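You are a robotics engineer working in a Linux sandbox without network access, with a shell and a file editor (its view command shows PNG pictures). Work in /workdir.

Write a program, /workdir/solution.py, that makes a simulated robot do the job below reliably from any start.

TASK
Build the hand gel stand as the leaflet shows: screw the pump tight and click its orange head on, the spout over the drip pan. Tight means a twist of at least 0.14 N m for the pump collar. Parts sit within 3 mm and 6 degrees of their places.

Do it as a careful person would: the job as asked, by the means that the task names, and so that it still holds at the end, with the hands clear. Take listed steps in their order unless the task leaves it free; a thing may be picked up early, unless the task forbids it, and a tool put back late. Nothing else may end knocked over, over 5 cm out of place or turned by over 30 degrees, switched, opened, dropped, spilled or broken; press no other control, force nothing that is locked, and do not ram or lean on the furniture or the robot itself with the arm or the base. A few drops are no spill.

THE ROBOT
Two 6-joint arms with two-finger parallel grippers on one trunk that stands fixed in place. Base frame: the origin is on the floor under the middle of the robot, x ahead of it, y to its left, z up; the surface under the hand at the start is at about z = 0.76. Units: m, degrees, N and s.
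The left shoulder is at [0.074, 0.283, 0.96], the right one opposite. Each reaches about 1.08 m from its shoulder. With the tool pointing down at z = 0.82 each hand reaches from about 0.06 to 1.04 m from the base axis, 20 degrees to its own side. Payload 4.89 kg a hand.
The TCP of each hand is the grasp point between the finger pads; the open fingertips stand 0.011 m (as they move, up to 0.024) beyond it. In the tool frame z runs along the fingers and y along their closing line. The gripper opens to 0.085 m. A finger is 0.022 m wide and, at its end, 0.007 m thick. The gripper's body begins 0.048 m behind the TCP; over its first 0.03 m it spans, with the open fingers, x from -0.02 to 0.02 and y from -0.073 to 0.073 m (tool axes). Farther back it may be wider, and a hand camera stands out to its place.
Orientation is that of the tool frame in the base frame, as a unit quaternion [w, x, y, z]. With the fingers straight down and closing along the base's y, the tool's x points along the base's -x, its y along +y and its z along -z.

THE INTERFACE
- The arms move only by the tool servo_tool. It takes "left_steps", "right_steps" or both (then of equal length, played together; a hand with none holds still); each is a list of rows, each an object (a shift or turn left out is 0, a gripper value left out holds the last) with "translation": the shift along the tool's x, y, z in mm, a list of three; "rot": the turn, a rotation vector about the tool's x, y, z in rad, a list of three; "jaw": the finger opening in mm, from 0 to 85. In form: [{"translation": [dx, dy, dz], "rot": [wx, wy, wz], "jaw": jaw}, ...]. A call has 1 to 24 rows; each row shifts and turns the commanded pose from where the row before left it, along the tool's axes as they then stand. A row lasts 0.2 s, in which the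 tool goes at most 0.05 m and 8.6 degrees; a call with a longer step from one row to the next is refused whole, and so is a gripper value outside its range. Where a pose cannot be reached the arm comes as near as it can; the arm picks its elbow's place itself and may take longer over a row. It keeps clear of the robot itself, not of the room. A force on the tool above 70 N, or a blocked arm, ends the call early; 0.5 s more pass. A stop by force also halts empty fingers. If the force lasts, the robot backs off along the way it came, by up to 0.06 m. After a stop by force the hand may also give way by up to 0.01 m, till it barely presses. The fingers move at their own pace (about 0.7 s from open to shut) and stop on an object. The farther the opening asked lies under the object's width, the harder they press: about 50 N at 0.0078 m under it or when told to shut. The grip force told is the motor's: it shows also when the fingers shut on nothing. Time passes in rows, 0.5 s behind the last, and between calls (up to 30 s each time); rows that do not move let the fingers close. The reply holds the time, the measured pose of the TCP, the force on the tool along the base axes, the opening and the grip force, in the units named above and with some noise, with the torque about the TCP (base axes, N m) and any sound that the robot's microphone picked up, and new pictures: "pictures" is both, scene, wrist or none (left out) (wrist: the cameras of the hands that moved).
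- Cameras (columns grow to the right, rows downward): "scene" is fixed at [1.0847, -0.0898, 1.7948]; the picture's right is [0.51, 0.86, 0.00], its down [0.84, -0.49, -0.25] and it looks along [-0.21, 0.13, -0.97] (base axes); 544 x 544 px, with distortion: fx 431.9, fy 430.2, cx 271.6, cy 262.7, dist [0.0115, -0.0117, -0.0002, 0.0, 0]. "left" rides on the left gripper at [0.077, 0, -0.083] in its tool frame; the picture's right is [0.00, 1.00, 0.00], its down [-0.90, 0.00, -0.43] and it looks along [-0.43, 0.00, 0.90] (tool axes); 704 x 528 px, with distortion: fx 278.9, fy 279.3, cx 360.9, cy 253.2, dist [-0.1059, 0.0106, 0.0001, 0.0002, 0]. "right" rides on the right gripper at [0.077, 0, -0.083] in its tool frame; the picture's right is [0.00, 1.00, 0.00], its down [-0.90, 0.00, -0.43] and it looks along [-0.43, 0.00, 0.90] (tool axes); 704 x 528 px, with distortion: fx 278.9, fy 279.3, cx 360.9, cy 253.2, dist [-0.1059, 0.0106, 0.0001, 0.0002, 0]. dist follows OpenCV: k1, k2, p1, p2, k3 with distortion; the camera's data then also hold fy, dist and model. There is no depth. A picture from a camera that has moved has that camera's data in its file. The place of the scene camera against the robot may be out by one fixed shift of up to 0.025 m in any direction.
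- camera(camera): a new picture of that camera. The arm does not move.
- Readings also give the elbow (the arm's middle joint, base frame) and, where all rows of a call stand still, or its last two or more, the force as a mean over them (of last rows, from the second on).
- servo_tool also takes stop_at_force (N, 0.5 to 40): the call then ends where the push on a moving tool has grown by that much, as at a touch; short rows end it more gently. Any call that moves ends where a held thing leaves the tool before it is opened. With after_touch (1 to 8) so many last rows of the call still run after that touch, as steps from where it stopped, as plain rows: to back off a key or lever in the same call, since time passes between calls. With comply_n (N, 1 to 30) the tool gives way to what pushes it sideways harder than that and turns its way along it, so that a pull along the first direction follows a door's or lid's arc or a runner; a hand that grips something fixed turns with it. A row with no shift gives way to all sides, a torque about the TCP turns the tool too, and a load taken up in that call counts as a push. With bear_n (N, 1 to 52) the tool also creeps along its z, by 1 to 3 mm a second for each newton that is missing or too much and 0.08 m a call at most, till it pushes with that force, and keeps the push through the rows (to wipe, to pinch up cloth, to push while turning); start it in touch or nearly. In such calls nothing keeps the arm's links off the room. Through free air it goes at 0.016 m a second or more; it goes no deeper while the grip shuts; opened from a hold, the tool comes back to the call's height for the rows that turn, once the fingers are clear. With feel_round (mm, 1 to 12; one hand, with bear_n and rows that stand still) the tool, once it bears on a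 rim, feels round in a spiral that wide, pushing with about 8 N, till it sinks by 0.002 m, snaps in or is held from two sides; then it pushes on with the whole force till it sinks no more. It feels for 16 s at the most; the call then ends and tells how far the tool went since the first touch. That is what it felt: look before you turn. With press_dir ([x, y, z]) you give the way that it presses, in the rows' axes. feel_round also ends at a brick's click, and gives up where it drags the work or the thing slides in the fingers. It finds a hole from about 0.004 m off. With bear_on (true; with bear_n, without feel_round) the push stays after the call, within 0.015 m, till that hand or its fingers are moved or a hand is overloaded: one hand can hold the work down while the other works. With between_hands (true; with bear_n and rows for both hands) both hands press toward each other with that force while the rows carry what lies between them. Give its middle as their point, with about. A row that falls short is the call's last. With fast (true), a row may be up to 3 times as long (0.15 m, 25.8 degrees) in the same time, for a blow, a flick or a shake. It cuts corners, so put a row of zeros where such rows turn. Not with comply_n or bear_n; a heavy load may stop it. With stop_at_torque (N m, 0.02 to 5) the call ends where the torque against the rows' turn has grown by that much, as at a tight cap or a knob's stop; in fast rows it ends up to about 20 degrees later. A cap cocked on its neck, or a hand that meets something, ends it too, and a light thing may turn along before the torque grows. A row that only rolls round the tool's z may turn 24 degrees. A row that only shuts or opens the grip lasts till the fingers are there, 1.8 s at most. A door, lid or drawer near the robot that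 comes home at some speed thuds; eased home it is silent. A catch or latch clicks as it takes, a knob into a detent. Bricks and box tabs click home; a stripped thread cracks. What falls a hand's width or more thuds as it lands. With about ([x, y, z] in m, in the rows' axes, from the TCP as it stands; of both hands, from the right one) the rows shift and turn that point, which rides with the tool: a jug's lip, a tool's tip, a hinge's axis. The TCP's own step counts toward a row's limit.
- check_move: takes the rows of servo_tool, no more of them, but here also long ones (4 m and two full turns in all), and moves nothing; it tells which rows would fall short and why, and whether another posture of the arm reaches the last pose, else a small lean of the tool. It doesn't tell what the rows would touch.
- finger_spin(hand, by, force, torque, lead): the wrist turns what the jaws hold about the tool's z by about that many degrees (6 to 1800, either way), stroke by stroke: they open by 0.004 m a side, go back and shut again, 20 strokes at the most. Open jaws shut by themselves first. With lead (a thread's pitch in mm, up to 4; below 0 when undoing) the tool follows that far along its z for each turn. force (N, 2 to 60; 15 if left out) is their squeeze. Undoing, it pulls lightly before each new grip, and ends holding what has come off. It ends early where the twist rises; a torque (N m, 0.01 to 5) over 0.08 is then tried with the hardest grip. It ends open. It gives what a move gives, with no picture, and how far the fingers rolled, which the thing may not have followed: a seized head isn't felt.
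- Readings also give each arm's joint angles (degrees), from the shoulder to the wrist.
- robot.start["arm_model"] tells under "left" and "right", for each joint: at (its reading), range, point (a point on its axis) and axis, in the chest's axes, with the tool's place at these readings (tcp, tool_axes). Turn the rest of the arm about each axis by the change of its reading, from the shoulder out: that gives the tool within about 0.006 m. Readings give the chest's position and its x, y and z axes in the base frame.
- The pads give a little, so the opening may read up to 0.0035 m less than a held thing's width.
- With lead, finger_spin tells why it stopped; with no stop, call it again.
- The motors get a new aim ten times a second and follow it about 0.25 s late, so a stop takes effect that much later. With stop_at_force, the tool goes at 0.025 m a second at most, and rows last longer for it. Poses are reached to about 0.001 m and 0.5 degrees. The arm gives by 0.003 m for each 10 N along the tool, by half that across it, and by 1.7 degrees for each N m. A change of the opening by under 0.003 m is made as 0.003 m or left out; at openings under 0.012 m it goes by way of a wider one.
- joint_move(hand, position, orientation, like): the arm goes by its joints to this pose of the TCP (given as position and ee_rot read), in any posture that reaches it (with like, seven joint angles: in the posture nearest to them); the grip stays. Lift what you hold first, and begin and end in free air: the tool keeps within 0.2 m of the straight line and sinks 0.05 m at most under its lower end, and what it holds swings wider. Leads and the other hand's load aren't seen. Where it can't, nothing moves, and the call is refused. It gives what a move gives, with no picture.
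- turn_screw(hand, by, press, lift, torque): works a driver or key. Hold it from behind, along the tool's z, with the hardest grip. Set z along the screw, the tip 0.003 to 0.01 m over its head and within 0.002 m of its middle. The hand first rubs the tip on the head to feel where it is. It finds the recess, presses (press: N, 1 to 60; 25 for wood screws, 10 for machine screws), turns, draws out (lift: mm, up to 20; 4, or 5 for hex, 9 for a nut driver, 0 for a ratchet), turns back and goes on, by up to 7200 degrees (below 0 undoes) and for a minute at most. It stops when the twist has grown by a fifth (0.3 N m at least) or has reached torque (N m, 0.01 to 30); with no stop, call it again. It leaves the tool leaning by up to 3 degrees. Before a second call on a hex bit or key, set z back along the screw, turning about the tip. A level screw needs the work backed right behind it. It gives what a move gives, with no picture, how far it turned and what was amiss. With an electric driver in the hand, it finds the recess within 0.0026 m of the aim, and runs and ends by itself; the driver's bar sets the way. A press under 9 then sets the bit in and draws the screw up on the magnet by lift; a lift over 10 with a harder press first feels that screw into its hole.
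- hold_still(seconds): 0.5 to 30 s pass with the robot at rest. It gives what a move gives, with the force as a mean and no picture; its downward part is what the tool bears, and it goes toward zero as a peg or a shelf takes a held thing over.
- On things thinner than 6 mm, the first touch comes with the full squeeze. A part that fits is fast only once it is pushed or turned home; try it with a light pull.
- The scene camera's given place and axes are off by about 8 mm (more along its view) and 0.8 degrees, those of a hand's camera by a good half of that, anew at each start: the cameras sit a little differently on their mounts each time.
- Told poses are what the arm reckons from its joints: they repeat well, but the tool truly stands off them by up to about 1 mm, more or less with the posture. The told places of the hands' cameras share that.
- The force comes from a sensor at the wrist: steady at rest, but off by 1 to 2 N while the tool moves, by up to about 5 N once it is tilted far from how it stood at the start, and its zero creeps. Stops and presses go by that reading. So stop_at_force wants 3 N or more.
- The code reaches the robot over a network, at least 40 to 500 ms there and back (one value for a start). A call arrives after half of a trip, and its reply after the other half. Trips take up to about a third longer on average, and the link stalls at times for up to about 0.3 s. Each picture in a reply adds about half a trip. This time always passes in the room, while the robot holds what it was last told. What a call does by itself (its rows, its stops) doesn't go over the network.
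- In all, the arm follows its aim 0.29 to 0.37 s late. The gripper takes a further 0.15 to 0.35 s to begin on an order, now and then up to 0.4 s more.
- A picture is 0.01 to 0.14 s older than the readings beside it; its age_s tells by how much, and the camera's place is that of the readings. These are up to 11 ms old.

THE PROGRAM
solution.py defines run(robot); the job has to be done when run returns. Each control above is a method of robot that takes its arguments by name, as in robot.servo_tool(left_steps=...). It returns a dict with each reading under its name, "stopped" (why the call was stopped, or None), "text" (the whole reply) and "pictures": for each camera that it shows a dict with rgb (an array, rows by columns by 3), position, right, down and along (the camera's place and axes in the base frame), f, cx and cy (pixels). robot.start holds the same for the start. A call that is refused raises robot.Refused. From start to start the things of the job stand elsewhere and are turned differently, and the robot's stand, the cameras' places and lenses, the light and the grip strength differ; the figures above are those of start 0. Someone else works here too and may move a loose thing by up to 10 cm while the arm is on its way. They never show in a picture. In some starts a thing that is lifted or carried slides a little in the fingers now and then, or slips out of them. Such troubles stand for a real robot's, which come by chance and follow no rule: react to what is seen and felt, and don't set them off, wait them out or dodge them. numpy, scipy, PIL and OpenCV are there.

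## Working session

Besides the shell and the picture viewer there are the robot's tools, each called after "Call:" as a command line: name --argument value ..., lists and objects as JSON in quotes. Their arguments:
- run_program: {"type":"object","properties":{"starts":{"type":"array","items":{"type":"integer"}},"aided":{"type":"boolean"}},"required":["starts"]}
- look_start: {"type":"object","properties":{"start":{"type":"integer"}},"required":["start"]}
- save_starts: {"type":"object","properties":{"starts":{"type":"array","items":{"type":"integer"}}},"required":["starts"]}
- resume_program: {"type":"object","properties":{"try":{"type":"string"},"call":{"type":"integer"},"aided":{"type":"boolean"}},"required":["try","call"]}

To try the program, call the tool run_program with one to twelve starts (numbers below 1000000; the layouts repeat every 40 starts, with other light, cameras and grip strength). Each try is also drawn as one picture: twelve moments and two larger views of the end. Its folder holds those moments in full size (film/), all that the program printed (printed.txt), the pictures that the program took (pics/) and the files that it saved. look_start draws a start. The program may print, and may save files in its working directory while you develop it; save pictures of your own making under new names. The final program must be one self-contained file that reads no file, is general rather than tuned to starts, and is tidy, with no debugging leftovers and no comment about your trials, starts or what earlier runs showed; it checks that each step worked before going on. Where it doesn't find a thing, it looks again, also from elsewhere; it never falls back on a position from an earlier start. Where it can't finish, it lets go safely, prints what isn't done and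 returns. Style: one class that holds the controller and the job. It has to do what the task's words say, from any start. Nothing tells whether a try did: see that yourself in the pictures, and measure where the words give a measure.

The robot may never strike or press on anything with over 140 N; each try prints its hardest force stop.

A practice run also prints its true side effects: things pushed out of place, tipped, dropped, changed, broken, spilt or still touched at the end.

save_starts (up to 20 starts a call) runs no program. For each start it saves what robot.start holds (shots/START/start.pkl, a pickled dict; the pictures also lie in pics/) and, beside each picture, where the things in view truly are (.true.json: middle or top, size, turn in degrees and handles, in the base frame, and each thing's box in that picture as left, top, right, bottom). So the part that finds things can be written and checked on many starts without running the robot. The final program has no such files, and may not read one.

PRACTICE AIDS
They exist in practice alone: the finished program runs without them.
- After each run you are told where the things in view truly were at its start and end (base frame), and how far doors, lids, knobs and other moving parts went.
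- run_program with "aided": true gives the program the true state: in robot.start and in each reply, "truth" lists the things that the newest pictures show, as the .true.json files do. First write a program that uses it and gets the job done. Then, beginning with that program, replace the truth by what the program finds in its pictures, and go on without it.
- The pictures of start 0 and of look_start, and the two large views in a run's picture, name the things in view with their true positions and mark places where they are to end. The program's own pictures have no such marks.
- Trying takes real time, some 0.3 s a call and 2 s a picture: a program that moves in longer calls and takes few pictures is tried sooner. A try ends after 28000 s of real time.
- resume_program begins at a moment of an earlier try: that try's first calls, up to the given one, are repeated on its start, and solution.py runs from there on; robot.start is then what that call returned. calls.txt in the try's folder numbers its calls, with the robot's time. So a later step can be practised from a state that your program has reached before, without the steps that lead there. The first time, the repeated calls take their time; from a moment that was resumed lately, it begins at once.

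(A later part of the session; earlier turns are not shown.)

```bash
cd /workdir && cat src/p_plan.py src/o_search.py; cat dev/build.sh; cat tmp/sum.sh
```

```text
    # ------------------------------------------------------------------------------------------------ planning
    def seat(self, name):
        """Where a part belongs, as the foot stands."""
        if name == 'foot':
            return self.things['foot']
        return self.things['foot'] @ pose(-THREAD * (name == 'pump' and self.tight) * Z) @ PARTS[name].seat

    def seat_on(self, name, mate):
        """Where a part belongs, as the part that takes it really stands."""
        nominal, T, top = self.seat(mate), self.things[mate], SHAPES[mate].high[2] * Z
        shift = (apply(T, top) - apply(nominal, top)) * (1, 1, 0)
        yaw = untwist(inv(nominal) @ T)[5] if mate in ('pan', 'cradle') else 0
        return pose(shift) @ nominal @ turn(Z, yaw) @ inv(nominal) @ self.seat(name)

    def lift(self, name, T):
        """How far a part has to be raised from this pose to come free."""
        x, y, z = apply(T, SHAPES[name].middle) - apply(self.seat(name), SHAPES[name].middle)
        return max(LIFT, PARTS[name].rise + 20 - z) if np.hypot(x, y) < 15 else LIFT

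    def rate(self, name, grasps, T, useful=True):
        """What each grasp of a part at this pose costs each arm, and the tool poses that go with the costs."""
        tools = (T @ PARTS[name].same)[:, None] @ grasps['tool']
        level = (tools[..., 2, 2] < 0.05) & (abs(tools[..., 2, 1]) < 0.8)
        costs, chosen, obstacles = [], [], self.obstacles(name)
        for side, wanted in zip(SIDES, np.broadcast_to(useful, (2, len(grasps)))):
            room = np.where((wanted & level)[..., None], (12.0, 30.0), 0)
            for width in np.unique(grasps['width']):
                shut, wide = hand_balls(width), hand_balls(opening_for(width))
                checks = [(0, 0, shut), (0, 0, wide), (0, STAND_OFF, wide), (0, STAND_OFF / 2, wide)]
                for up, back, balls in checks + [(up, 0, shut) for up in np.arange(self.lift(name, T), 5, -22)]:
                    open_ = (room > LEAST_ROOM).all(-1) & (grasps['width'] == width)
                    room[open_] = np.minimum(room[open_], room_for(
                        side, pose(up * Z) @ tools[open_] @ pose(-back * Z), balls, obstacles))
            cost = awkwardness(side, tools, room)
            costs.append(cost.min(0))
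            chosen.append(tools[cost.argmin(0), np.arange(len(grasps))])
        return SimpleNamespace(pose=T, cost=np.array(costs), tool=np.array(chosen))

    def resting_places(self, name):
        """Free poses on the board in which to put a part down and take it anew."""
        shape, board, others = SHAPES[name], self.things['board'], self.scenery(name)
        spots = apply(board, lattice(np.linspace(-100, 100, 7), np.linspace(-285, 285, 16), BOARD))
        rings = np.multiply.outer(np.arange(10, 130, 12), turn(Z, np.arange(0, 360, 12.0))[:, :3, 0])
        probes = spots[:, None, None] + rings + 15 * Z
        free = clearance(np.pad(probes, [(0, 0)] * 3 + [(0, 1)]), others).min(2) > 13
        merit = np.cumprod(free, 1).sum(1) - norm(spots[:, :2] - (700, 0), axis=1) / 120
        places = []
        for _ in range(3):
            spot = spots[merit.argmax()]
            merit[norm(spots - spot, axis=1) < 130] = -np.inf
            for up in PARTS[name].rests:
                places += [T for T in pose(spot) @ resting(shape, up, range(0, 360, 45))
                           if clearance(carry(pose(15 * Z) @ T, shape.balls), others).min() > 10]
        return places

    def plan(self, name, aside=False):
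        """The next leg of a part's way to its seat: the arm, the grasp, and the pose in which to let go; or None.
        With aside it leads to a resting place in any case.  What has been tried before counts as worse."""
        grasps, T = np.r_[make_grasps(name), turning_grasps(name)], self.things[name]
        if self.rate(name, make_grasps(name), T).cost.min() > 9:
            more = make_grasps(name, scant=True)
            grasps = np.r_[grasps, more[np.isfinite(self.rate(name, more, T).cost).any(0)]]
        nodes = [self.rate(name, grasps, T), self.rate(name, grasps, self.seat(name), grasps['firm'])]
        picks = self.picks[name]
        nodes[0].cost += [[4 * picks[side, width] for width in grasps['width']] for side in SIDES]
        known = np.isfinite(nodes[0].cost) | np.isfinite(nodes[1].cost)
        for useful, enough in ((None, 28), (known, 50), (True, np.inf)):
            if useful is not None and all(np.isfinite(node.cost).any() for node in nodes[:2]):
                nodes[2:] = [self.rate(name, grasps, place, useful) for place in self.resting_places(name)]
            legs = {(a, b): nodes[a].cost + nodes[b].cost + grasps['strain'] * (1 if b == 1 else 0.3)
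                    for a in range(len(nodes)) for b in range(1, len(nodes))}
            lengths = np.full((len(nodes), len(nodes)), np.inf)
            for pair, costs in legs.items():
                lengths[pair] = np.inf if aside and pair == (0, 1) else costs.min() + 6 + 2 * sum(picks.values())
            total, before = dijkstra(lengths, indices=0, return_predecessors=True)
            if total[1] < enough:
                break
        if np.isinf(total[1]):
            return None
        stop = 1
        while before[stop]:
            stop = before[stop]
        arm, k = np.unravel_index(legs[0, stop].argmin(), legs[0, stop].shape)
        held = inv(nodes[stop].tool[arm, k]) @ nodes[stop].pose
        return SimpleNamespace(name=name, side=list(SIDES)[arm], width=grasps['width'][k], pose=held, cost=total[1],
                               start=nodes[0].tool[arm, k] @ held, goal=nodes[stop].pose, final=stop == 1)

    def in_the_way_later(self):
        """The parts that would be hard to reach once those before them are built in."""
        now, names = dict(self.things), []
        for name in PARTS:
            if name != 'pan' and self.rate(name, make_grasps(name), now[name]).cost.min() > 12:
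                names.append(name)
            self.things[name] = self.seat(name)
        self.things = now
        return names

    def easiest(self, tools, gap, name):
        """Of several ways to work on a thing, each a column of tool poses, the easiest: the arm and its first pose."""
        options, flat = [], tools.reshape(-1, 4, 4)
        for side in SIDES:
            costs = awkwardness(side, flat, room_for(side, flat, hand_balls(gap), self.obstacles(name)))
            options += [(cost, side, tool) for cost, tool in zip(costs.reshape(tools.shape[:2]).max(0), tools[0])]
        cost, side, tool = min(options, key=lambda option: option[0])
        if np.isinf(cost):
            raise RuntimeError(f'there is no room for a hand at the {name}')
        return side, tool

    def from_above(self, point, gap, turns, name, leans=np.eye(4)[None]):
        """The arm and the tool pose to work on a part from above, with room to turn through these angles."""
        tools = (pose(point) @ turn(Z, np.arange(0, 360, 10.0)) @ DOWN @ leans[:, None]).reshape(-1, 4, 4)
        return self.easiest(tools @ twist(lattice(0, 0, (0, -CLOSE_OFF), 0, 0, [0, *turns]))[:, None], gap, name)

    def hindrance(self, name, grasps, changes):
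        """What it would cost to take a part and to fit it if things stood otherwise or, for None, were gone."""
        now = self.things
        self.things = {other: T for other, T in {**now, **changes}.items() if T is not None}
        cost = self.rate(name, grasps, now[name]).cost.min()
        cost += self.rate(name, grasps, self.seat(name), grasps['firm']).cost.min()
        self.things = now
        return cost

    def obstruction(self, name):
        """What stands most in the way of a part and can be moved; for the leaflet also how far to slide it."""
        grasps = np.r_[make_grasps(name), make_grasps(name, scant=True)]
        ends = np.array([self.things[name], self.seat(name)])[:, :3, 3]
        away = {other: norm(ends - self.things[other][:3, 3], axis=1).min() for other in self.loose() if other != name}
        near = [other for other in sorted(away, key=away.get) if away[other] < 180]
        for other in sorted(near + ['leaflet'], key=lambda other: self.hindrance(name, grasps, {other: None})):
            if other == 'leaflet':
                beside, costs = [(SHAPES['beside'], self.things['board'])], {}
                for way in range(-270, 271, 45):
                    T = self.leaflet_slid(way)
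                    if clearance(carry(T, SHAPES['leaflet'].balls), beside, floor=0).min() > 20:
                        costs[way] = self.hindrance(name, grasps, {other: T}) + abs(way) / 100
                if np.isfinite(min(costs.values(), default=np.inf)) and (way := min(costs, key=costs.get)):
                    return other, way
            elif self.plan(other, aside=True):
                return other, None
        raise RuntimeError(f'there is no way to take the {name} and fit it')

    def leaflet_slid(self, way):
        return pose(way * self.things['board'][:3, 1]) @ self.things['leaflet']

    # ------------------------------------------------------------------------------------------------- finding
    def find_bench(self):
        """Finds the board, the foot and the leaflet from high up.  Returns the views and the fits of board and foot."""
        for side in SIDES:
            self.line(side, pose(60 * Z) @ self.aim[side])
        for shift in ((0, 0, 0), (40, 0, 50), (-50, 0, 20)):
            views = []
            for side, s in SIDES.items():
                self.use(side)
                for goal in pose(((640, -130 * s, 1190), (700, -260 * s, 1170))) @ turn(Z, (0, 90 * s)) @ DOWN:
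                    self.travel(side, pose(shift) @ goal)
                    views.append(self.look(side))
            fits = find_board(views)
            if fits and min(fit.match for fit in fits) > 0.55:
                leaflet = find_leaflet(views, fits[0].pose)
                if leaflet.match > 0.4:
                    self.things.update(board=fits[0].pose, foot=fits[1].pose, leaflet=leaflet.pose)
                    self.leaflet_home = leaflet.pose if self.leaflet_home is None else self.leaflet_home
                    return views, fits
        raise RuntimeError('the board with the foot and the leaflet was not found')

    def table(self):
        """Points over the board and the table round it."""
        return apply(self.things['board'], lattice(np.linspace(-290, 270, 15), np.linspace(-450, 490, 22), 20))

    def survey(self):
        """Finds all things, and measures how the cameras sit on the hands."""
        self.things, self.unseen = {}, 1030.0
        views, fits = self.find_bench()
        self.things.update({name: self.seat(name) for name in self.built})

        def calibrate(spans, *without):
            fit_edges(fits, views, self.scenery('board', 'foot', *without), spans, calibrate=True)
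            self.things.update(board=fits[0].pose, foot=fits[1].pose)

        self.unseen = 970.0
        views = self.scan(self.table(), 6, 330, views)
        calibrate((9, 7, 5, 3, 2, 2))
        self.lost = {name: None for name in PARTS if name not in self.built}
        if 'post' in self.lost:
            self.lost['post'] = self.things['board'] @ HOLDER
            self.recognise('post', views, 0.55)
        self.identify(views, self.table(), 0.55)
        self.search()
        close = [view for side in SIDES for view in self.inspect(side, 'foot', 3)]
        views += close
        calibrate((4, 3, 2, 2))
        self.review(close)
        self.surveyed = True

    def lose(self, name, T):
        self.things.pop(name, None)
        self.lost[name] = T

    def identify(self, views, points, least):
        """Picks out the lost parts that the views show on the stretch of table under the points."""
        names = [name for name in PLAINEST_FIRST if name in self.lost]
        for name, T in find_parts(names, views, self.things, points, least).items():
            self.things[name] = T
            del self.lost[name]

    def recognise(self, name, views, least):
        """Looks for a lost part where it was last, where it was taken from and on the way down to its seat."""
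        shape, T, seat, obstacles = SHAPES[name], self.lost[name], self.seat(name), self.scenery()
        drop = apply(T, shape.middle) - apply(seat, shape.middle)
        heights = np.arange(0, min(drop[2], PARTS[name].rise + 10) if norm(drop[:2]) < 40 else 0, 5)
        found = max((fit_part(shape, start, clearest(views, shape, start, obstacles, 5), obstacles, False)
                     for start in [T, self.origins.get(name, T), *pose(np.outer(heights, Z)) @ seat]), key=evidence)
        if found.match > least and found.seen > 100:
            self.things[name] = grounded(shape, found.pose, self.things)
            del self.lost[name]

    def search(self, views=()):
        """Looks for the lost parts: in the views at hand, round where they were, then on the whole table."""
        last = {name: apply(T, SHAPES[name].middle) for name, T in self.lost.items() if T is not None}
        square = np.linspace(-170, 170, 11)
        stretches = [lattice(x + square, y + square, TABLE + 20) for x, y, _ in last.values()]
        tries = [(points, 0, 0, 0.68) for points in stretches if views]
        tries += [(points, 3, 280, 0.62) for points in stretches]
        tries += [(self.table(), 6, distance, 0.55) for distance in (330, 280)]
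        for points, count, distance, least in tries:
            if self.lost and count:
                for side in SIDES:
                    self.park(side)
                self.unseen = 970.0 if 'post' in self.lost else 900.0
                views = self.scan(points, count, distance)
            for name in [name for name in last if name in self.lost]:
                self.recognise(name, views, max(least, 0.62))
            if self.lost:
                self.identify(views, points, least)
        if self.lost:
            raise RuntimeError('not found: ' + ', '.join(self.lost))
        self.unseen = None

    def review(self, views, *without):
        """Checks the loose parts that the views show, and looks for those that have gone from their places."""
        for name in [name for name in self.loose() if name not in without]:
            found = guess(SHAPES[name], self.things[name], (1, 1, 1, 1, 1, 1))
            fit_edges([found], views, self.scenery(name), (4, 3, 2))
            if found.seen > 150 and found.match < 0.4:
                self.lose(name, found.pose)
            elif found.seen > 150 and found.match > 0.65:
                self.things[name] = found.pose
        self.search(views)

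    def locate(self, side, name):
        """Measures a loose part from close by, and finds it anew if it has been moved.  Returns the views."""
        for _ in range(3):
            views = self.inspect(side, name, 2)
            found = polish(SHAPES[name], self.things[name], views, self.scenery(name))
            if found.match > 0.58 and found.seen > 100:
                self.things[name] = grounded(found.shape, found.pose, self.things)
                self.review(views, name)
                return views
            self.lose(name, self.things[name])
            self.search(views)
        raise RuntimeError(f'the {name} does not show well enough')

    def measure(self, names, views):
        """Measures the foot and these parts on it.  Returns their fits."""
        def attempt(spans, **moved):
            found = {}
            for name in dict.fromkeys(['foot', *names]):
                doubt = (2, 2, 0.2, 0.05, 0.05, 1) if name == 'foot' else (2, 2, 1, 1, 1, 2)
                found[name] = guess(SHAPES[name], T := moved.get(name, self.things[name]), doubt, T)
            fit_edges(list(found.values()), views, self.scenery(*found), spans)
            return found

        fits = attempt((5, 3, 2, 2))
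        for poor in [name for name, fit in fits.items() if fit.seen > 60 and fit.match < 0.68]:
            places = {name: fit.pose for name, fit in fits.items()}
            tries = [attempt((4, 3, 2, 2), **{**places, poor: T}) for T in NUDGES @ self.seat(poor)]
            best = max(attempt((8, 5, 3, 2, 2)), *tries, key=lambda found: sum(map(evidence, found.values())))
            if best[poor].match > fits[poor].match + 0.04:
                fits = best
        if fits['foot'].seen > 300 and fits['foot'].match < 0.4:
            self.surveyed = False
            raise RuntimeError('the foot is not where it was')
        self.things.update({name: fit.pose for name, fit in fits.items() if fit.seen > 60 and fit.match > 0.45})
        return fits
#!/bin/bash
# build.sh [lab]: solution.py from src, with the logging harness appended on request
cd /workdir; if [ "$1" = lab ]; then shift; cat src/[a-z]_*.py dev/draw.py dev/lab.py "$@" > solution.py; else cat src/[a-z]_*.py > solution.py; fi
# one line of unusual events for each try of a batch
for d in $(ls -d runs/$1_start* | sort -V); do echo "== $d"; grep -h "TROUBLE\|LOSE\|STOPPED\|thud\|CHECK.*False\|STAGE\|review low\|early \['" $d/log.txt | sed 's/; the commanded.*//; s/ up \[.*//; s/  */ /g' | cut -c1-${2:-110} | awk '{k=$0; sub(/^\[[0-9 ]*\]/,"",k); if(k!=p)print; p=k}' | head -${3:-12}; echo "  pecks:" $(grep -h " lower " $d/log.txt | awk '{print $4}' | uniq -c | awk '$1>1{printf "%s x%s ",$2,$1}'); done
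```

```bash
cd /workdir && dev/build.sh lab && python -c "import ast;ast.parse(open('solution.py').read())" && cp -r src tmp/src_ctx11; df -h /workdir | tail -1
```

```text
/dev/vda        252G  8.7G   73G  11% /
```

Call:
run_program --starts '[102,109,115,116,121,122,123,124,125,126,127,128]' --aided true

```text
start 102: the program ran to its end; ended at 1474 s after 568 calls; force stops 0; side effects: none; picture: runs/053_start102/film.png
truly, at the start (base frame, m): drip pan middle [0.569, 0.21, 0.781], turned -176.0 degrees; drip grid middle [0.744, 0.275, 0.785], turned -12.0 degrees; square post middle [0.805, 0.13, 0.866], turned -90.0 degrees; bottle cradle middle [0.594, 0.126, 0.786], turned -99.0 degrees; spacer sleeve middle [0.912, 0.281, 0.774], turned -87.0 degrees; empty refill bottle middle [0.912, -0.221, 0.788], turned 126.0 degrees; neck ring middle [0.666, -0.282, 0.781], turned 150.0 degrees; hand gel sign middle [0.805, -0.285, 0.816], turned -90.0 degrees; pump collar middle [0.731, 0.118, 0.788], turned 161.0 degrees; pump head middle [0.521, -0.131, 0.769], turned -35.0 degrees; wet wipe pack middle [0.602, 0.509, 0.836], turned -7.0 degrees; gel stand foot middle [0.693, -0.02, 0.783], turned -90.0 degrees; wet wipe pack middle [0.692, 0.565, 0.876], turned -87.0 degrees; wet wipe pack middle [0.708, 0.462, 0.785], turned -4.0 degrees; green parts board middle [0.71, -0.02, 0.808], turned -90.0 degrees; travel wipe sachet middle [0.453, 0.538, 0.815], turned -78.0 degrees
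truly, at the end (base frame, m): drip pan middle [0.643, -0.021, 0.798], turned -90.0 degrees; drip grid middle [0.642, -0.02, 0.806], turned -89.0 degrees; square post middle [0.76, -0.02, 0.871], turned -90.0 degrees; bottle cradle middle [0.726, -0.02, 0.81], turned -91.0 degrees; spacer sleeve middle [0.76, -0.02, 0.853], turned 179.0 degrees; empty refill bottle middle [0.705, -0.019, 0.85], turned 89.0 degrees; neck ring middle [0.728, -0.02, 0.891], turned -90.0 degrees; hand gel sign middle [0.76, -0.021, 0.989], turned -90.0 degrees; pump collar middle [0.705, -0.019, 0.871], turned -60.0 degrees; pump head middle [0.687, -0.019, 0.931], turned -90.0 degrees; travel wipe sachet middle [0.453, 0.538, 0.815], turned -78.0 degrees; wet wipe pack middle [0.602, 0.509, 0.836], turned -7.0 degrees; wet wipe pack middle [0.434, 0.488, 0.785], turned -40.0 degrees; wet wipe pack middle [0.514, 0.559, 0.785], turned -37.0 degrees; wet wipe pack middle [0.692, 0.565, 0.876], turned -87.0 degrees
truly, parts that move: kitchen scale tare button slides from 0 (shut) to 2 (open) mm: -0 at the start, -0 to -0 on the way, -0 at the end
All parts of the stand are fitted.

start 109: the program ran to its end; ended at 1357 s after 504 calls; force stops 0; side effects: none; picture: runs/053_start109/film.png
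truly, at the start (base frame, m): drip pan middle [0.918, -0.364, 0.778], turned -26.0 degrees; drip grid middle [0.661, -0.462, 0.78], turned 42.0 degrees; square post middle [0.645, -0.28, 0.866], turned 90.0 degrees; bottle cradle middle [0.797, -0.485, 0.782], turned -108.0 degrees; spacer sleeve middle [0.646, -0.336, 0.799], turned -24.0 degrees; empty refill bottle middle [0.75, 0.287, 0.802], turned -97.0 degrees; neck ring middle [0.855, 0.094, 0.781], turned 103.0 degrees; hand gel sign middle [0.566, 0.087, 0.805], turned 99.0 degrees; pump collar middle [0.579, -0.081, 0.777], turned 0.0 degrees; pump head middle [0.896, -0.019, 0.78], turned 117.0 degrees; gel stand leaflet middle [0.42, -0.09, 0.893], turned 90.0 degrees; wet wipe pack middle [0.758, -0.715, 0.876], turned 93.0 degrees; wet wipe pack middle [0.742, -0.612, 0.785], turned 176.0 degrees; wet wipe pack middle [0.848, -0.659, 0.836], turned 173.0 degrees; wet wipe pack middle [0.637, -0.768, 0.834], turned 2.0 degrees; wet wipe pack middle [0.599, -0.786, 0.785], turned -111.0 degrees
truly, at the end (base frame, m): drip pan middle [0.808, -0.13, 0.798], turned -90.0 degrees; drip grid middle [0.809, -0.13, 0.806], turned 90.0 degrees; square post middle [0.69, -0.13, 0.871], turned 90.0 degrees; bottle cradle middle [0.724, -0.13, 0.81], turned 89.0 degrees; spacer sleeve middle [0.69, -0.13, 0.853], turned -90.0 degrees; empty refill bottle middle [0.746, -0.13, 0.85], turned 89.0 degrees; neck ring middle [0.722, -0.13, 0.891], turned 90.0 degrees; hand gel sign middle [0.69, -0.13, 0.989], turned 90.0 degrees; pump collar middle [0.746, -0.13, 0.871], turned -60.0 degrees; pump head middle [0.764, -0.131, 0.931], turned 89.0 degrees; spray bottle middle [0.37, 0.59, 0.895], turned -70.0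 degrees; sponge middle [0.53, 0.58, 0.776]
truly, parts that move: kitchen scale tare button slides from 0 (shut) to 2 (open) mm: -0 at the start, -0 to -0 on the way, -0 at the end
All parts of the stand are fitted.

start 115: the program ran to its end; ended at 1588 s after 600 calls; force stops 0; side effects: none; picture: runs/053_start115/film.png
truly, at the start (base frame, m): drip pan middle [0.49, 0.246, 0.779], turned 128.0 degrees; drip grid middle [0.833, 0.144, 0.78], turned 90.0 degrees; square post middle [0.755, 0.08, 0.866], turned -90.0 degrees; bottle cradle middle [0.479, 0.063, 0.782], turned -81.0 degrees; spacer sleeve middle [0.735, 0.269, 0.799], turned 98.0 degrees; empty refill bottle middle [0.694, -0.463, 0.802], turned 90.0 degrees; neck ring middle [0.591, -0.314, 0.781], turned -91.0 degrees; hand gel sign middle [0.755, -0.335, 0.816], turned -90.0 degrees; pump collar middle [0.875, -0.249, 0.777], turned 11.0 degrees; pump head middle [0.567, -0.413, 0.78], turned 14.0 degrees; wet wipe pack middle [0.642, 0.515, 0.876], turned -87.0 degrees; wet wipe pack middle [0.552, 0.459, 0.836], turned -7.0 degrees; wet wipe pack middle [0.658, 0.412, 0.785], turned -4.0 degrees; gel stand foot middle [0.643, -0.07, 0.783], turned -90.0 degrees; green parts board middle [0.66, -0.07, 0.808], turned -90.0 degrees; wet wipe pack middle [0.547, 0.598, 0.834], turned -165.0 degrees
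truly, at the end (base frame, m): drip pan middle [0.592, -0.07, 0.798], turned 90.0 degrees; drip grid middle [0.592, -0.071, 0.806], turned 90.0 degrees; square post middle [0.71, -0.07, 0.871], turned -90.0 degrees; bottle cradle middle [0.676, -0.07, 0.81], turned -91.0 degrees; spacer sleeve middle [0.71, -0.071, 0.853], turned 90.0 degrees; empty refill bottle middle [0.655, -0.07, 0.85], turned 179.0 degrees; neck ring middle [0.678, -0.071, 0.891], turned -90.0 degrees; hand gel sign middle [0.71, -0.071, 0.989], turned -90.0 degrees; pump collar middle [0.655, -0.07, 0.871], turned 34.0 degrees; pump head middle [0.637, -0.07, 0.93], turned -90.0 degrees; travel wipe sachet middle [0.403, 0.488, 0.815], turned -78.0 degrees; wet wipe pack middle [0.547, 0.598, 0.834], turned -165.0 degrees; wet wipe pack middle [0.642, 0.515, 0.876], turned -87.0 degrees; wet wipe pack middle [0.552, 0.459, 0.836], turned -7.0 degrees; wet wipe pack middle [0.464, 0.509, 0.785], turned -37.0 degrees; travel wipe sachet middle [0.353, 0.647, 0.778], turned -114.0 degrees
truly, parts that move: kitchen scale tare button slides from 0 (shut) to 2 (open) mm: -0 at the start, -0 to -0 on the way, -0 at the end
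At the grid: the grid is not in the hand.
At the grid: the grid is not in the hand.
At the pump: the pump is not in the hand.
At the pump: room had to be made for the pump.
All parts of the stand are fitted.

start 116: the program ran to its end; ended at 1541 s after 620 calls; force stops 0; side effects: none; picture: runs/053_start116/film.png
truly, at the start (base frame, m): drip pan middle [0.539, 0.224, 0.781], turned 94.0 degrees; drip grid middle [0.646, 0.206, 0.785], turned -152.0 degrees; square post middle [0.755, 0.18, 0.866], turned -90.0 degrees; bottle cradle middle [0.475, 0.056, 0.78], turned 16.0 degrees; spacer sleeve middle [0.792, 0.265, 0.799], turned -119.0 degrees; empty refill bottle middle [0.65, -0.12, 0.826], turned -86.0 degrees; neck ring middle [0.601, -0.227, 0.781], turned 129.0 degrees; hand gel sign middle [0.776, -0.167, 0.816], turned -172.0 degrees; pump collar middle [0.843, -0.05, 0.777], turned 108.0 degrees; pump head middle [0.523, -0.11, 0.78], turned 145.0 degrees; wet wipe pack middle [0.552, 0.559, 0.836], turned -7.0 degrees; wet wipe pack middle [0.642, 0.615, 0.876], turned -87.0 degrees; wet wipe pack middle [0.658, 0.512, 0.785], turned -4.0 degrees; gel stand foot middle [0.643, 0.03, 0.783], turned -90.0 degrees; green parts board middle [0.66, 0.03, 0.808], turned -90.0 degrees; travel wipe sachet middle [0.403, 0.588, 0.815], turned -78.0 degrees
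truly, at the end (base frame, m): drip pan middle [0.592, 0.03, 0.798], turned 90.0 degrees; drip grid middle [0.592, 0.03, 0.806], turned -90.0 degrees; square post middle [0.71, 0.03, 0.871], turned -90.0 degrees; bottle cradle middle [0.676, 0.03, 0.81], turned -90.0 degrees; spacer sleeve middle [0.71, 0.03, 0.853], turned 90.0 degrees; empty refill bottle middle [0.654, 0.029, 0.85], turned -91.0 degrees; neck ring middle [0.678, 0.029, 0.891], turned -90.0 degrees; hand gel sign middle [0.71, 0.03, 0.989], turned -90.0 degrees; pump collar middle [0.654, 0.029, 0.871], turned -155.0 degrees; pump head middle [0.636, 0.029, 0.931], turned -90.0 degrees; travel wipe sachet middle [0.403, 0.588, 0.815], turned -78.0 degrees; wet wipe pack middle [0.552, 0.559, 0.836], turned -7.0 degrees; wet wipe pack middle [0.384, 0.538, 0.785], turned -40.0 degrees; wet wipe pack middle [0.464, 0.609, 0.785], turned -37.0 degrees
truly, parts that move: kitchen scale tare button slides from 0 (shut) to 2 (open) mm: -0 at the start, -0 to -0 on the way, -0 at the end
At the grid: the grid is not in the hand.
At the head: the head is not in the hand.
All parts of the stand are fitted.

start 121: the program ran to its end; ended at 3847 s after 1429 calls; force stops 0; side effects: none; picture: runs/053_start121/film.png
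truly, at the start (base frame, m): drip pan middle [1.005, 0.014, 0.779], turned 75.0 degrees; drip grid middle [0.778, -0.27, 0.785], turned -66.0 degrees; square post middle [0.745, -0.13, 0.866], turned 90.0 degrees; bottle cradle middle [0.91, -0.12, 0.786], turned 90.0 degrees; spacer sleeve middle [0.793, -0.172, 0.799], turned -31.0 degrees; empty refill bottle middle [0.85, 0.17, 0.826], turned 94.0 degrees; neck ring middle [0.971, 0.329, 0.781], turned -7.0 degrees; hand gel sign middle [0.711, 0.232, 0.816], turned 14.0 degrees; pump collar middle [0.685, -0.129, 0.788], turned -106.0 degrees; pump head middle [0.952, 0.223, 0.78], turned -22.0 degrees; gel stand leaflet middle [0.499, 0.084, 0.893], turned 94.0 degrees; wet wipe pack middle [0.842, -0.462, 0.785], turned 176.0 degrees; wet wipe pack middle [0.738, -0.618, 0.834], turned 2.0 degrees; wet wipe pack middle [0.858, -0.564, 0.876], turned 93.0 degrees; wet wipe pack middle [0.699, -0.636, 0.785], turned -111.0 degrees; wet wipe pack middle [0.948, -0.509, 0.836], turned 173.0 degrees
truly, at the end (base frame, m): drip pan middle [0.908, 0.02, 0.798], turned 90.0 degrees; drip grid middle [0.908, 0.021, 0.806], turned -90.0 degrees; square post middle [0.79, 0.021, 0.871], turned -90.0 degrees; bottle cradle middle [0.825, 0.02, 0.81], turned 89.0 degrees; spacer sleeve middle [0.79, 0.021, 0.853], turned 180.0 degrees; empty refill bottle middle [0.847, 0.02, 0.85], turned 88.0 degrees; neck ring middle [0.823, 0.02, 0.891], turned 90.0 degrees; hand gel sign middle [0.79, 0.021, 0.989], turned -90.0 degrees; pump collar middle [0.847, 0.02, 0.871], turned -52.0 degrees; pump head middle [0.865, 0.02, 0.931], turned 90.0 degrees
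truly, parts that move: kitchen scale tare button slides from 0 (shut) to 2 (open) mm: -0 at the start, -0 to -0 on the way, -0 at the end; spray bottle trigger turns from 0 (shut) to 20 (open) degrees: -0 at the start, -0 to -0 on the way, -0 at the end
At the pan: room had to be made for the pan.
At the pan: the pan is not in the hand.
The post does not go in.
At the post: room had to be made for the post.
At the post: room had to be made for the post.
At the post: room had to be made for the post.
At the post: room had to be made for the post.
At the post: room had to be made for the post.
At the post: the post does not show well enough.
At the post: the post has been moved.
At the sleeve: the sleeve is not in the hand.
At the sleeve: the sleeve is not in the hand.
All parts of the stand are fitted.

start 122: the program ran to its end; ended at 1570 s after 616 calls; force stops 0; side effects: none; picture: runs/053_start122/film.png
truly, at the start (base frame, m): drip pan middle [0.865, -0.389, 0.777], turned -178.0 degrees; drip grid middle [0.766, -0.338, 0.78], turned 81.0 degrees; square post middle [0.695, -0.18, 0.866], turned 90.0 degrees; bottle cradle middle [0.825, -0.23, 0.786], turned 106.0 degrees; spacer sleeve middle [0.697, -0.389, 0.788], turned -12.0 degrees; empty refill bottle middle [0.787, 0.14, 0.826], turned -9.0 degrees; neck ring middle [0.919, 0.287, 0.781], turned 159.0 degrees; hand gel sign middle [0.669, 0.207, 0.816], turned 158.0 degrees; pump collar middle [0.645, -0.04, 0.788], turned -41.0 degrees; pump head middle [0.962, -0.181, 0.769], turned -7.0 degrees; gel stand leaflet middle [0.469, 0.136, 0.893], turned 87.0 degrees; green parts board middle [0.79, -0.03, 0.808], turned 90.0 degrees; gel stand foot middle [0.807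, -0.03, 0.783], turned 90.0 degrees
truly, at the end (base frame, m): drip pan middle [0.858, -0.03, 0.798], turned -90.0 degrees; drip grid middle [0.858, -0.031, 0.806], turned 89.0 degrees; square post middle [0.74, -0.03, 0.871], turned 90.0 degrees; bottle cradle middle [0.774, -0.03, 0.81], turned 89.0 degrees; spacer sleeve middle [0.74, -0.03, 0.853], turned 0.0 degrees; empty refill bottle middle [0.795, -0.03, 0.85], turned -2.0 degrees; neck ring middle [0.773, -0.03, 0.891], turned 90.0 degrees; hand gel sign middle [0.74, -0.03, 0.989], turned 90.0 degrees; pump collar middle [0.795, -0.03, 0.871], turned 141.0 degrees; pump head middle [0.813, -0.031, 0.931], turned 89.0 degrees; spray bottle trigger middle [0.407, 0.724, 0.985], turned to -0.0 degrees (shut 0.0, open 20.0); spray bottle middle [0.42, 0.69, 0.895], turned -70.0 degrees
truly, parts that move: spray bottle trigger turns from 0 (shut) to 20 (open) degrees: -0 at the start, -0 to -0 on the way, -0 at the end; kitchen scale tare button slides from 0 (shut) to 2 (open) mm: -0 at the start, -0 to -0 on the way, -0 at the end
All parts of the stand are fitted.

start 123: the program ran to its end; ended at 1406 s after 508 calls; force stops 0; side effects: none; picture: runs/053_start123/film.png
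truly, at the start (base frame, m): drip pan middle [0.637, 0.259, 0.781], turned -173.0 degrees; drip grid middle [0.816, 0.358, 0.78], turned -104.0 degrees; square post middle [0.855, 0.18, 0.866], turned -90.0 degrees; bottle cradle middle [0.588, 0.116, 0.783], turned -158.0 degrees; spacer sleeve middle [0.822, 0.256, 0.799], turned 82.0 degrees; empty refill bottle middle [0.759, -0.169, 0.826], turned -175.0 degrees; neck ring middle [0.634, -0.222, 0.781], turned -78.0 degrees; hand gel sign middle [0.896, -0.223, 0.816], turned -87.0 degrees; pump collar middle [0.863, -0.088, 0.788], turned -25.0 degrees; pump head middle [0.722, 0.152, 0.78], turned -158.0 degrees; wet wipe pack middle [0.652, 0.559, 0.836], turned -7.0 degrees; travel wipe sachet middle [0.503, 0.588, 0.815], turned -78.0 degrees; wet wipe pack middle [0.484, 0.538, 0.785], turned -40.0 degrees; gel stand foot middle [0.743, 0.03, 0.783], turned -90.0 degrees; wet wipe pack middle [0.742, 0.615, 0.876], turned -87.0 degrees; green parts board middle [0.76, 0.03, 0.808], turned -90.0 degrees
truly, at the end (base frame, m): drip pan middle [0.692, 0.03, 0.798], turned 90.0 degrees; drip grid middle [0.693, 0.03, 0.806], turned 90.0 degrees; square post middle [0.81, 0.03, 0.871], turned -90.0 degrees; bottle cradle middle [0.776, 0.029, 0.81], turned -90.0 degrees; spacer sleeve middle [0.81, 0.029, 0.853], turned 90.0 degrees; empty refill bottle middle [0.754, 0.029, 0.85], turned -180.0 degrees; neck ring middle [0.777, 0.03, 0.891], turned -90.0 degrees; hand gel sign middle [0.81, 0.029, 0.989], turned -90.0 degrees; pump collar middle [0.754, 0.029, 0.871], turned -149.0 degrees; pump head middle [0.737, 0.029, 0.931], turned -90.0 degrees; travel wipe sachet middle [0.503, 0.588, 0.815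], turned -78.0 degrees; wet wipe pack middle [0.484, 0.538, 0.785], turned -40.0 degrees; wet wipe pack middle [0.652, 0.559, 0.836], turned -7.0 degrees; wet wipe pack middle [0.564, 0.609, 0.785], turned -37.0 degrees
truly, parts that move: kitchen scale tare button slides from 0 (shut) to 2 (open) mm: -0 at the start, -0 to -0 on the way, -0 at the end
All parts of the stand are fitted.

start 124: the program ran to its end; ended at 1412 s after 518 calls; force stops 0; side effects: none; picture: runs/053_start124/film.png
truly, at the start (base frame, m): drip pan middle [0.557, 0.28, 0.781], turned 150.0 degrees; drip grid middle [0.765, 0.34, 0.78], turned -177.0 degrees; square post middle [0.805, 0.13, 0.866], turned -90.0 degrees; bottle cradle middle [0.639, 0.122, 0.786], turned -169.0 degrees; spacer sleeve middle [0.702, 0.279, 0.799], turned -110.0 degrees; empty refill bottle middle [0.712, -0.223, 0.826], turned 144.0 degrees; neck ring middle [0.613, -0.308, 0.781], turned 30.0 degrees; hand gel sign middle [0.858, -0.234, 0.816], turned 146.0 degrees; pump collar middle [0.857, 0.132, 0.788], turned 82.0 degrees; pump head middle [0.516, -0.104, 0.769], turned 122.0 degrees; wet wipe pack middle [0.602, 0.509, 0.836], turned -7.0 degrees; wet wipe pack middle [0.692, 0.565, 0.876], turned -87.0 degrees; wet wipe pack middle [0.708, 0.462, 0.785], turned -4.0 degrees; travel wipe sachet middle [0.453, 0.538, 0.815], turned -78.0 degrees; wet wipe pack middle [0.514, 0.559, 0.785], turned -37.0 degrees; wet wipe pack middle [0.597, 0.648, 0.834], turned -165.0 degrees
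truly, at the end (base frame, m): drip pan middle [0.643, -0.02, 0.798], turned 90.0 degrees; drip grid middle [0.643, -0.02, 0.806], turned 90.0 degrees; square post middle [0.76, -0.02, 0.871], turned -91.0 degrees; bottle cradle middle [0.725, -0.02, 0.81], turned -91.0 degrees; spacer sleeve middle [0.76, -0.021, 0.853], turned -180.0 degrees; empty refill bottle middle [0.703, -0.02, 0.85], turned 88.0 degrees; neck ring middle [0.727, -0.02, 0.891], turned -90.0 degrees; hand gel sign middle [0.76, -0.021, 0.989], turned -91.0 degrees; pump collar middle [0.703, -0.02, 0.871], turned -164.0 degrees; pump head middle [0.686, -0.02, 0.93], turned -90.0 degrees; travel wipe sachet middle [0.453, 0.538, 0.815], turned -78.0 degrees; wet wipe pack middle [0.602, 0.509, 0.836], turned -7.0 degrees; wet wipe pack middle [0.434, 0.488, 0.785], turned -40.0 degrees; wet wipe pack middle [0.514, 0.559, 0.785], turned -37.0 degrees; wet wipe pack middle [0.692, 0.565, 0.876], turned -87.0 degrees
truly, parts that move: kitchen scale tare button slides from 0 (shut) to 2 (open) mm: -0 at the start, -0 to -0 on the way, -0 at the end
All parts of the stand are fitted.

start 125: the program ran to its end; ended at 1316 s after 520 calls; force stops 0; side effects: none; picture: runs/053_start125/film.png
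truly, at the start (base frame, m): drip pan middle [0.466, 0.047, 0.777], turned 166.0 degrees; drip grid middle [0.724, 0.255, 0.78], turned -107.0 degrees; square post middle [0.755, 0.08, 0.866], turned -90.0 degrees; bottle cradle middle [0.597, 0.187, 0.786], turned -170.0 degrees; spacer sleeve middle [0.797, 0.309, 0.774], turned 141.0 degrees; empty refill bottle middle [0.65, -0.22, 0.826], turned -86.0 degrees; neck ring middle [0.63, -0.317, 0.781], turned -69.0 degrees; hand gel sign middle [0.792, -0.275, 0.816], turned -105.0 degrees; pump collar middle [0.786, -0.089, 0.788], turned 116.0 degrees; pump head middle [0.508, -0.117, 0.78], turned -158.0 degrees; kitchen scale middle [0.69, -0.55, 0.769], turned -90.0 degrees; gel stand foot middle [0.643, -0.07, 0.783], turned -90.0 degrees; green parts board middle [0.66, -0.07, 0.808], turned -90.0 degrees; wet wipe pack middle [0.552, 0.459, 0.836], turned -7.0 degrees; wet wipe pack middle [0.658, 0.412, 0.785], turned -4.0 degrees; kitchen scale tare button middle [0.604, -0.605, 0.779], slid to -0.0 (shut 0.0, open 0.002)
truly, at the end (base frame, m): drip pan middle [0.592, -0.07, 0.798], turned 90.0 degrees; drip grid middle [0.592, -0.07, 0.806], turned 90.0 degrees; square post middle [0.71, -0.07, 0.871], turned -91.0 degrees; bottle cradle middle [0.676, -0.07, 0.81], turned -91.0 degrees; spacer sleeve middle [0.71, -0.071, 0.853], turned -1.0 degrees; empty refill bottle middle [0.655, -0.07, 0.85], turned -92.0 degrees; neck ring middle [0.677, -0.07, 0.891], turned -90.0 degrees; hand gel sign middle [0.71, -0.07, 0.989], turned -90.0 degrees; pump collar middle [0.655, -0.07, 0.871], turned -130.0 degrees; pump head middle [0.637, -0.07, 0.931], turned -90.0 degrees; travel wipe sachet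 middle [0.403, 0.488, 0.815], turned -78.0 degrees; wet wipe pack middle [0.642, 0.515, 0.876], turned -87.0 degrees; wet wipe pack middle [0.552, 0.459, 0.836], turned -7.0 degrees; wet wipe pack middle [0.464, 0.509, 0.785], turned -37.0 degrees; wet wipe pack middle [0.384, 0.438, 0.785], turned -40.0 degrees
truly, parts that move: kitchen scale tare button slides from 0 (shut) to 2 (open) mm: -0 at the start, -0 to -0 on the way, -0 at the end
All parts of the stand are fitted.

start 126: the program ran to its end; ended at 1891 s after 759 calls; force stops 0; side effects: none; picture: runs/053_start126/film.png
truly, at the start (base frame, m): drip pan middle [0.517, 0.033, 0.777], turned -120.0 degrees; drip grid middle [0.838, 0.123, 0.78], turned 156.0 degrees; square post middle [0.805, 0.03, 0.866], turned -90.0 degrees; bottle cradle middle [0.529, 0.169, 0.782], turned -79.0 degrees; spacer sleeve middle [0.763, 0.273, 0.774], turned 158.0 degrees; empty refill bottle middle [0.731, -0.448, 0.826], turned -144.0 degrees; neck ring middle [0.532, -0.128, 0.776], turned 164.0 degrees; hand gel sign middle [0.811, -0.337, 0.816], turned 1.0 degrees; pump collar middle [0.888, -0.235, 0.787], turned 108.0 degrees; pump head middle [0.589, -0.308, 0.78], turned 130.0 degrees; wet wipe pack middle [0.602, 0.409, 0.836], turned -7.0 degrees; wet wipe pack middle [0.708, 0.362, 0.785], turned -4.0 degrees; wet wipe pack middle [0.692, 0.465, 0.876], turned -87.0 degrees; wet wipe pack middle [0.434, 0.388, 0.785], turned -40.0 degrees; travel wipe sachet middle [0.453, 0.438, 0.815], turned -78.0 degrees; wet wipe pack middle [0.514, 0.459, 0.785], turned -37.0 degrees
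truly, at the end (base frame, m): drip pan middle [0.641, -0.121, 0.798], turned -90.0 degrees; drip grid middle [0.641, -0.122, 0.806], turned -91.0 degrees; square post middle [0.76, -0.12, 0.871], turned -90.0 degrees; bottle cradle middle [0.726, -0.12, 0.81], turned -92.0 degrees; spacer sleeve middle [0.76, -0.121, 0.853], turned -1.0 degrees; empty refill bottle middle [0.705, -0.119, 0.85], turned 178.0 degrees; neck ring middle [0.728, -0.12, 0.891], turned -90.0 degrees; hand gel sign middle [0.76, -0.121, 0.989], turned 90.0 degrees; pump collar middle [0.705, -0.119, 0.871], turned -149.0 degrees; pump head middle [0.687, -0.119, 0.931], turned -89.0 degrees; travel wipe sachet middle [0.453, 0.438, 0.815], turned -78.0 degrees; wet wipe pack middle [0.597, 0.548, 0.834], turned -165.0 degrees; travel wipe sachet middle [0.403, 0.597, 0.778], turned -114.0 degrees; travel wipe sachet middle [0.383, 0.566, 0.766], turned -126.0 degrees; wet wipe pack middle [0.514, 0.459, 0.785], turned -37.0 degrees; wet wipe pack middle [0.602, 0.409, 0.836], turned -7.0 degrees
truly, parts that move: kitchen scale tare button slides from 0 (shut) to 2 (open) mm: -0 at the start, -0 to -0 on the way, -0 at the end
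At the pan: the pan is not in the hand.
At the grid: the grid is not in the hand.
At the cradle: the cradle is not in the hand.
At the cradle: the cradle is not in the hand.
At the cradle: the cradle does not sit in the hand as it should.
At the cradle: the cradle is not in the hand.
At the bottle: the bottle is not in the hand.
All parts of the stand are fitted.

start 127: the program ran to its end; ended at 1526 s after 591 calls; force stops 0; side effects: none; picture: runs/053_start127/film.png
truly, at the start (base frame, m): drip pan middle [0.564, 0.268, 0.776], turned 106.0 degrees; drip grid middle [0.85, 0.375, 0.78], turned 92.0 degrees; square post middle [0.855, 0.18, 0.866], turned -90.0 degrees; bottle cradle middle [0.558, 0.058, 0.775], turned 162.0 degrees; spacer sleeve middle [0.778, 0.237, 0.799], turned -71.0 degrees; empty refill bottle middle [0.76, -0.144, 0.826], turned -11.0 degrees; neck ring middle [0.667, -0.235, 0.781], turned 139.0 degrees; hand gel sign middle [0.885, -0.229, 0.816], turned -13.0 degrees; pump collar middle [0.787, 0.166, 0.788], turned -134.0 degrees; pump head middle [0.617, -0.128, 0.78], turned 160.0 degrees; wet wipe pack middle [0.652, 0.559, 0.836], turned -7.0 degrees; wet wipe pack middle [0.484, 0.538, 0.785], turned -40.0 degrees; travel wipe sachet middle [0.503, 0.588, 0.815], turned -78.0 degrees; wet wipe pack middle [0.742, 0.615, 0.876], turned -87.0 degrees; wet wipe pack middle [0.758, 0.512, 0.785], turned -4.0 degrees; wet wipe pack middle [0.564, 0.609, 0.785], turned -37.0 degrees
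truly, at the end (base frame, m): drip pan middle [0.692, 0.03, 0.798], turned 90.0 degrees; drip grid middle [0.692, 0.029, 0.806], turned -90.0 degrees; square post middle [0.81, 0.03, 0.871], turned -90.0 degrees; bottle cradle middle [0.776, 0.03, 0.81], turned -91.0 degrees; spacer sleeve middle [0.81, 0.029, 0.853], turned 0.0 degrees; empty refill bottle middle [0.755, 0.031, 0.85], turned -1.0 degrees; neck ring middle [0.777, 0.03, 0.891], turned -91.0 degrees; hand gel sign middle [0.81, 0.03, 0.989], turned 90.0 degrees; pump collar middle [0.755, 0.031, 0.871], turned -168.0 degrees; pump head middle [0.737, 0.031, 0.931], turned -91.0 degrees; travel wipe sachet middle [0.503, 0.588, 0.815], turned -78.0 degrees; wet wipe pack middle [0.484, 0.538, 0.785], turned -40.0 degrees; wet wipe pack middle [0.652, 0.559, 0.836], turned -7.0 degrees
truly, parts that move: kitchen scale tare button slides from 0 (shut) to 2 (open) mm: -0 at the start, -0 to -0 on the way, -0 at the end
At the pan: the pan is not in the hand.
At the bottle: the bottle does not sit in the hand as it should.
All parts of the stand are fitted.

start 128: the program ran to its end; ended at 1407 s after 557 calls; force stops 0; side effects: none; picture: runs/053_start128/film.png
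truly, at the start (base frame, m): drip pan middle [0.88, -0.289, 0.781], turned -85.0 degrees; drip grid middle [0.622, -0.244, 0.785], turned -28.0 degrees; square post middle [0.645, -0.13, 0.866], turned 90.0 degrees; bottle cradle middle [0.894, -0.123, 0.786], turned 167.0 degrees; spacer sleeve middle [0.669, -0.376, 0.774], turned 7.0 degrees; empty refill bottle middle [0.712, 0.356, 0.826], turned 101.0 degrees; neck ring middle [0.917, 0.013, 0.777], turned -55.0 degrees; hand gel sign middle [0.547, 0.171, 0.795], turned -89.0 degrees; pump collar middle [0.617, 0.277, 0.788], turned -71.0 degrees; pump head middle [0.768, -0.108, 0.78], turned 49.0 degrees; wet wipe pack middle [0.758, -0.565, 0.876], turned 93.0 degrees; wet wipe pack middle [0.742, -0.462, 0.785], turned 176.0 degrees; wet wipe pack middle [0.637, -0.618, 0.834], turned 2.0 degrees; wet wipe pack middle [0.848, -0.509, 0.836], turned 173.0 degrees; gel stand leaflet middle [0.443, 0.024, 0.893], turned 91.0 degrees; wet wipe pack middle [0.599, -0.636, 0.785], turned -111.0 degrees
truly, at the end (base frame, m): drip pan middle [0.808, 0.02, 0.798], turned 90.0 degrees; drip grid middle [0.808, 0.019, 0.806], turned 90.0 degrees; square post middle [0.69, 0.02, 0.871], turned 90.0 degrees; bottle cradle middle [0.724, 0.02, 0.81], turned 89.0 degrees; spacer sleeve middle [0.69, 0.02, 0.853], turned -91.0 degrees; empty refill bottle middle [0.745, 0.02, 0.85], turned 90.0 degrees; neck ring middle [0.723, 0.02, 0.891], turned 89.0 degrees; hand gel sign middle [0.69, 0.02, 0.989], turned -90.0 degrees; pump collar middle [0.745, 0.02, 0.871], turned 127.0 degrees; pump head middle [0.763, 0.02, 0.93], turned 90.0 degrees; spray bottle middle [0.37, 0.74, 0.895], turned -70.0 degrees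; wet wipe pack middle [0.637, -0.618, 0.834], turned 2.0 degrees
truly, parts that move: kitchen scale tare button slides from 0 (shut) to 2 (open) mm: -0 at the start, -0 to -0 on the way, -0 at the end
All parts of the stand are fitted.
```

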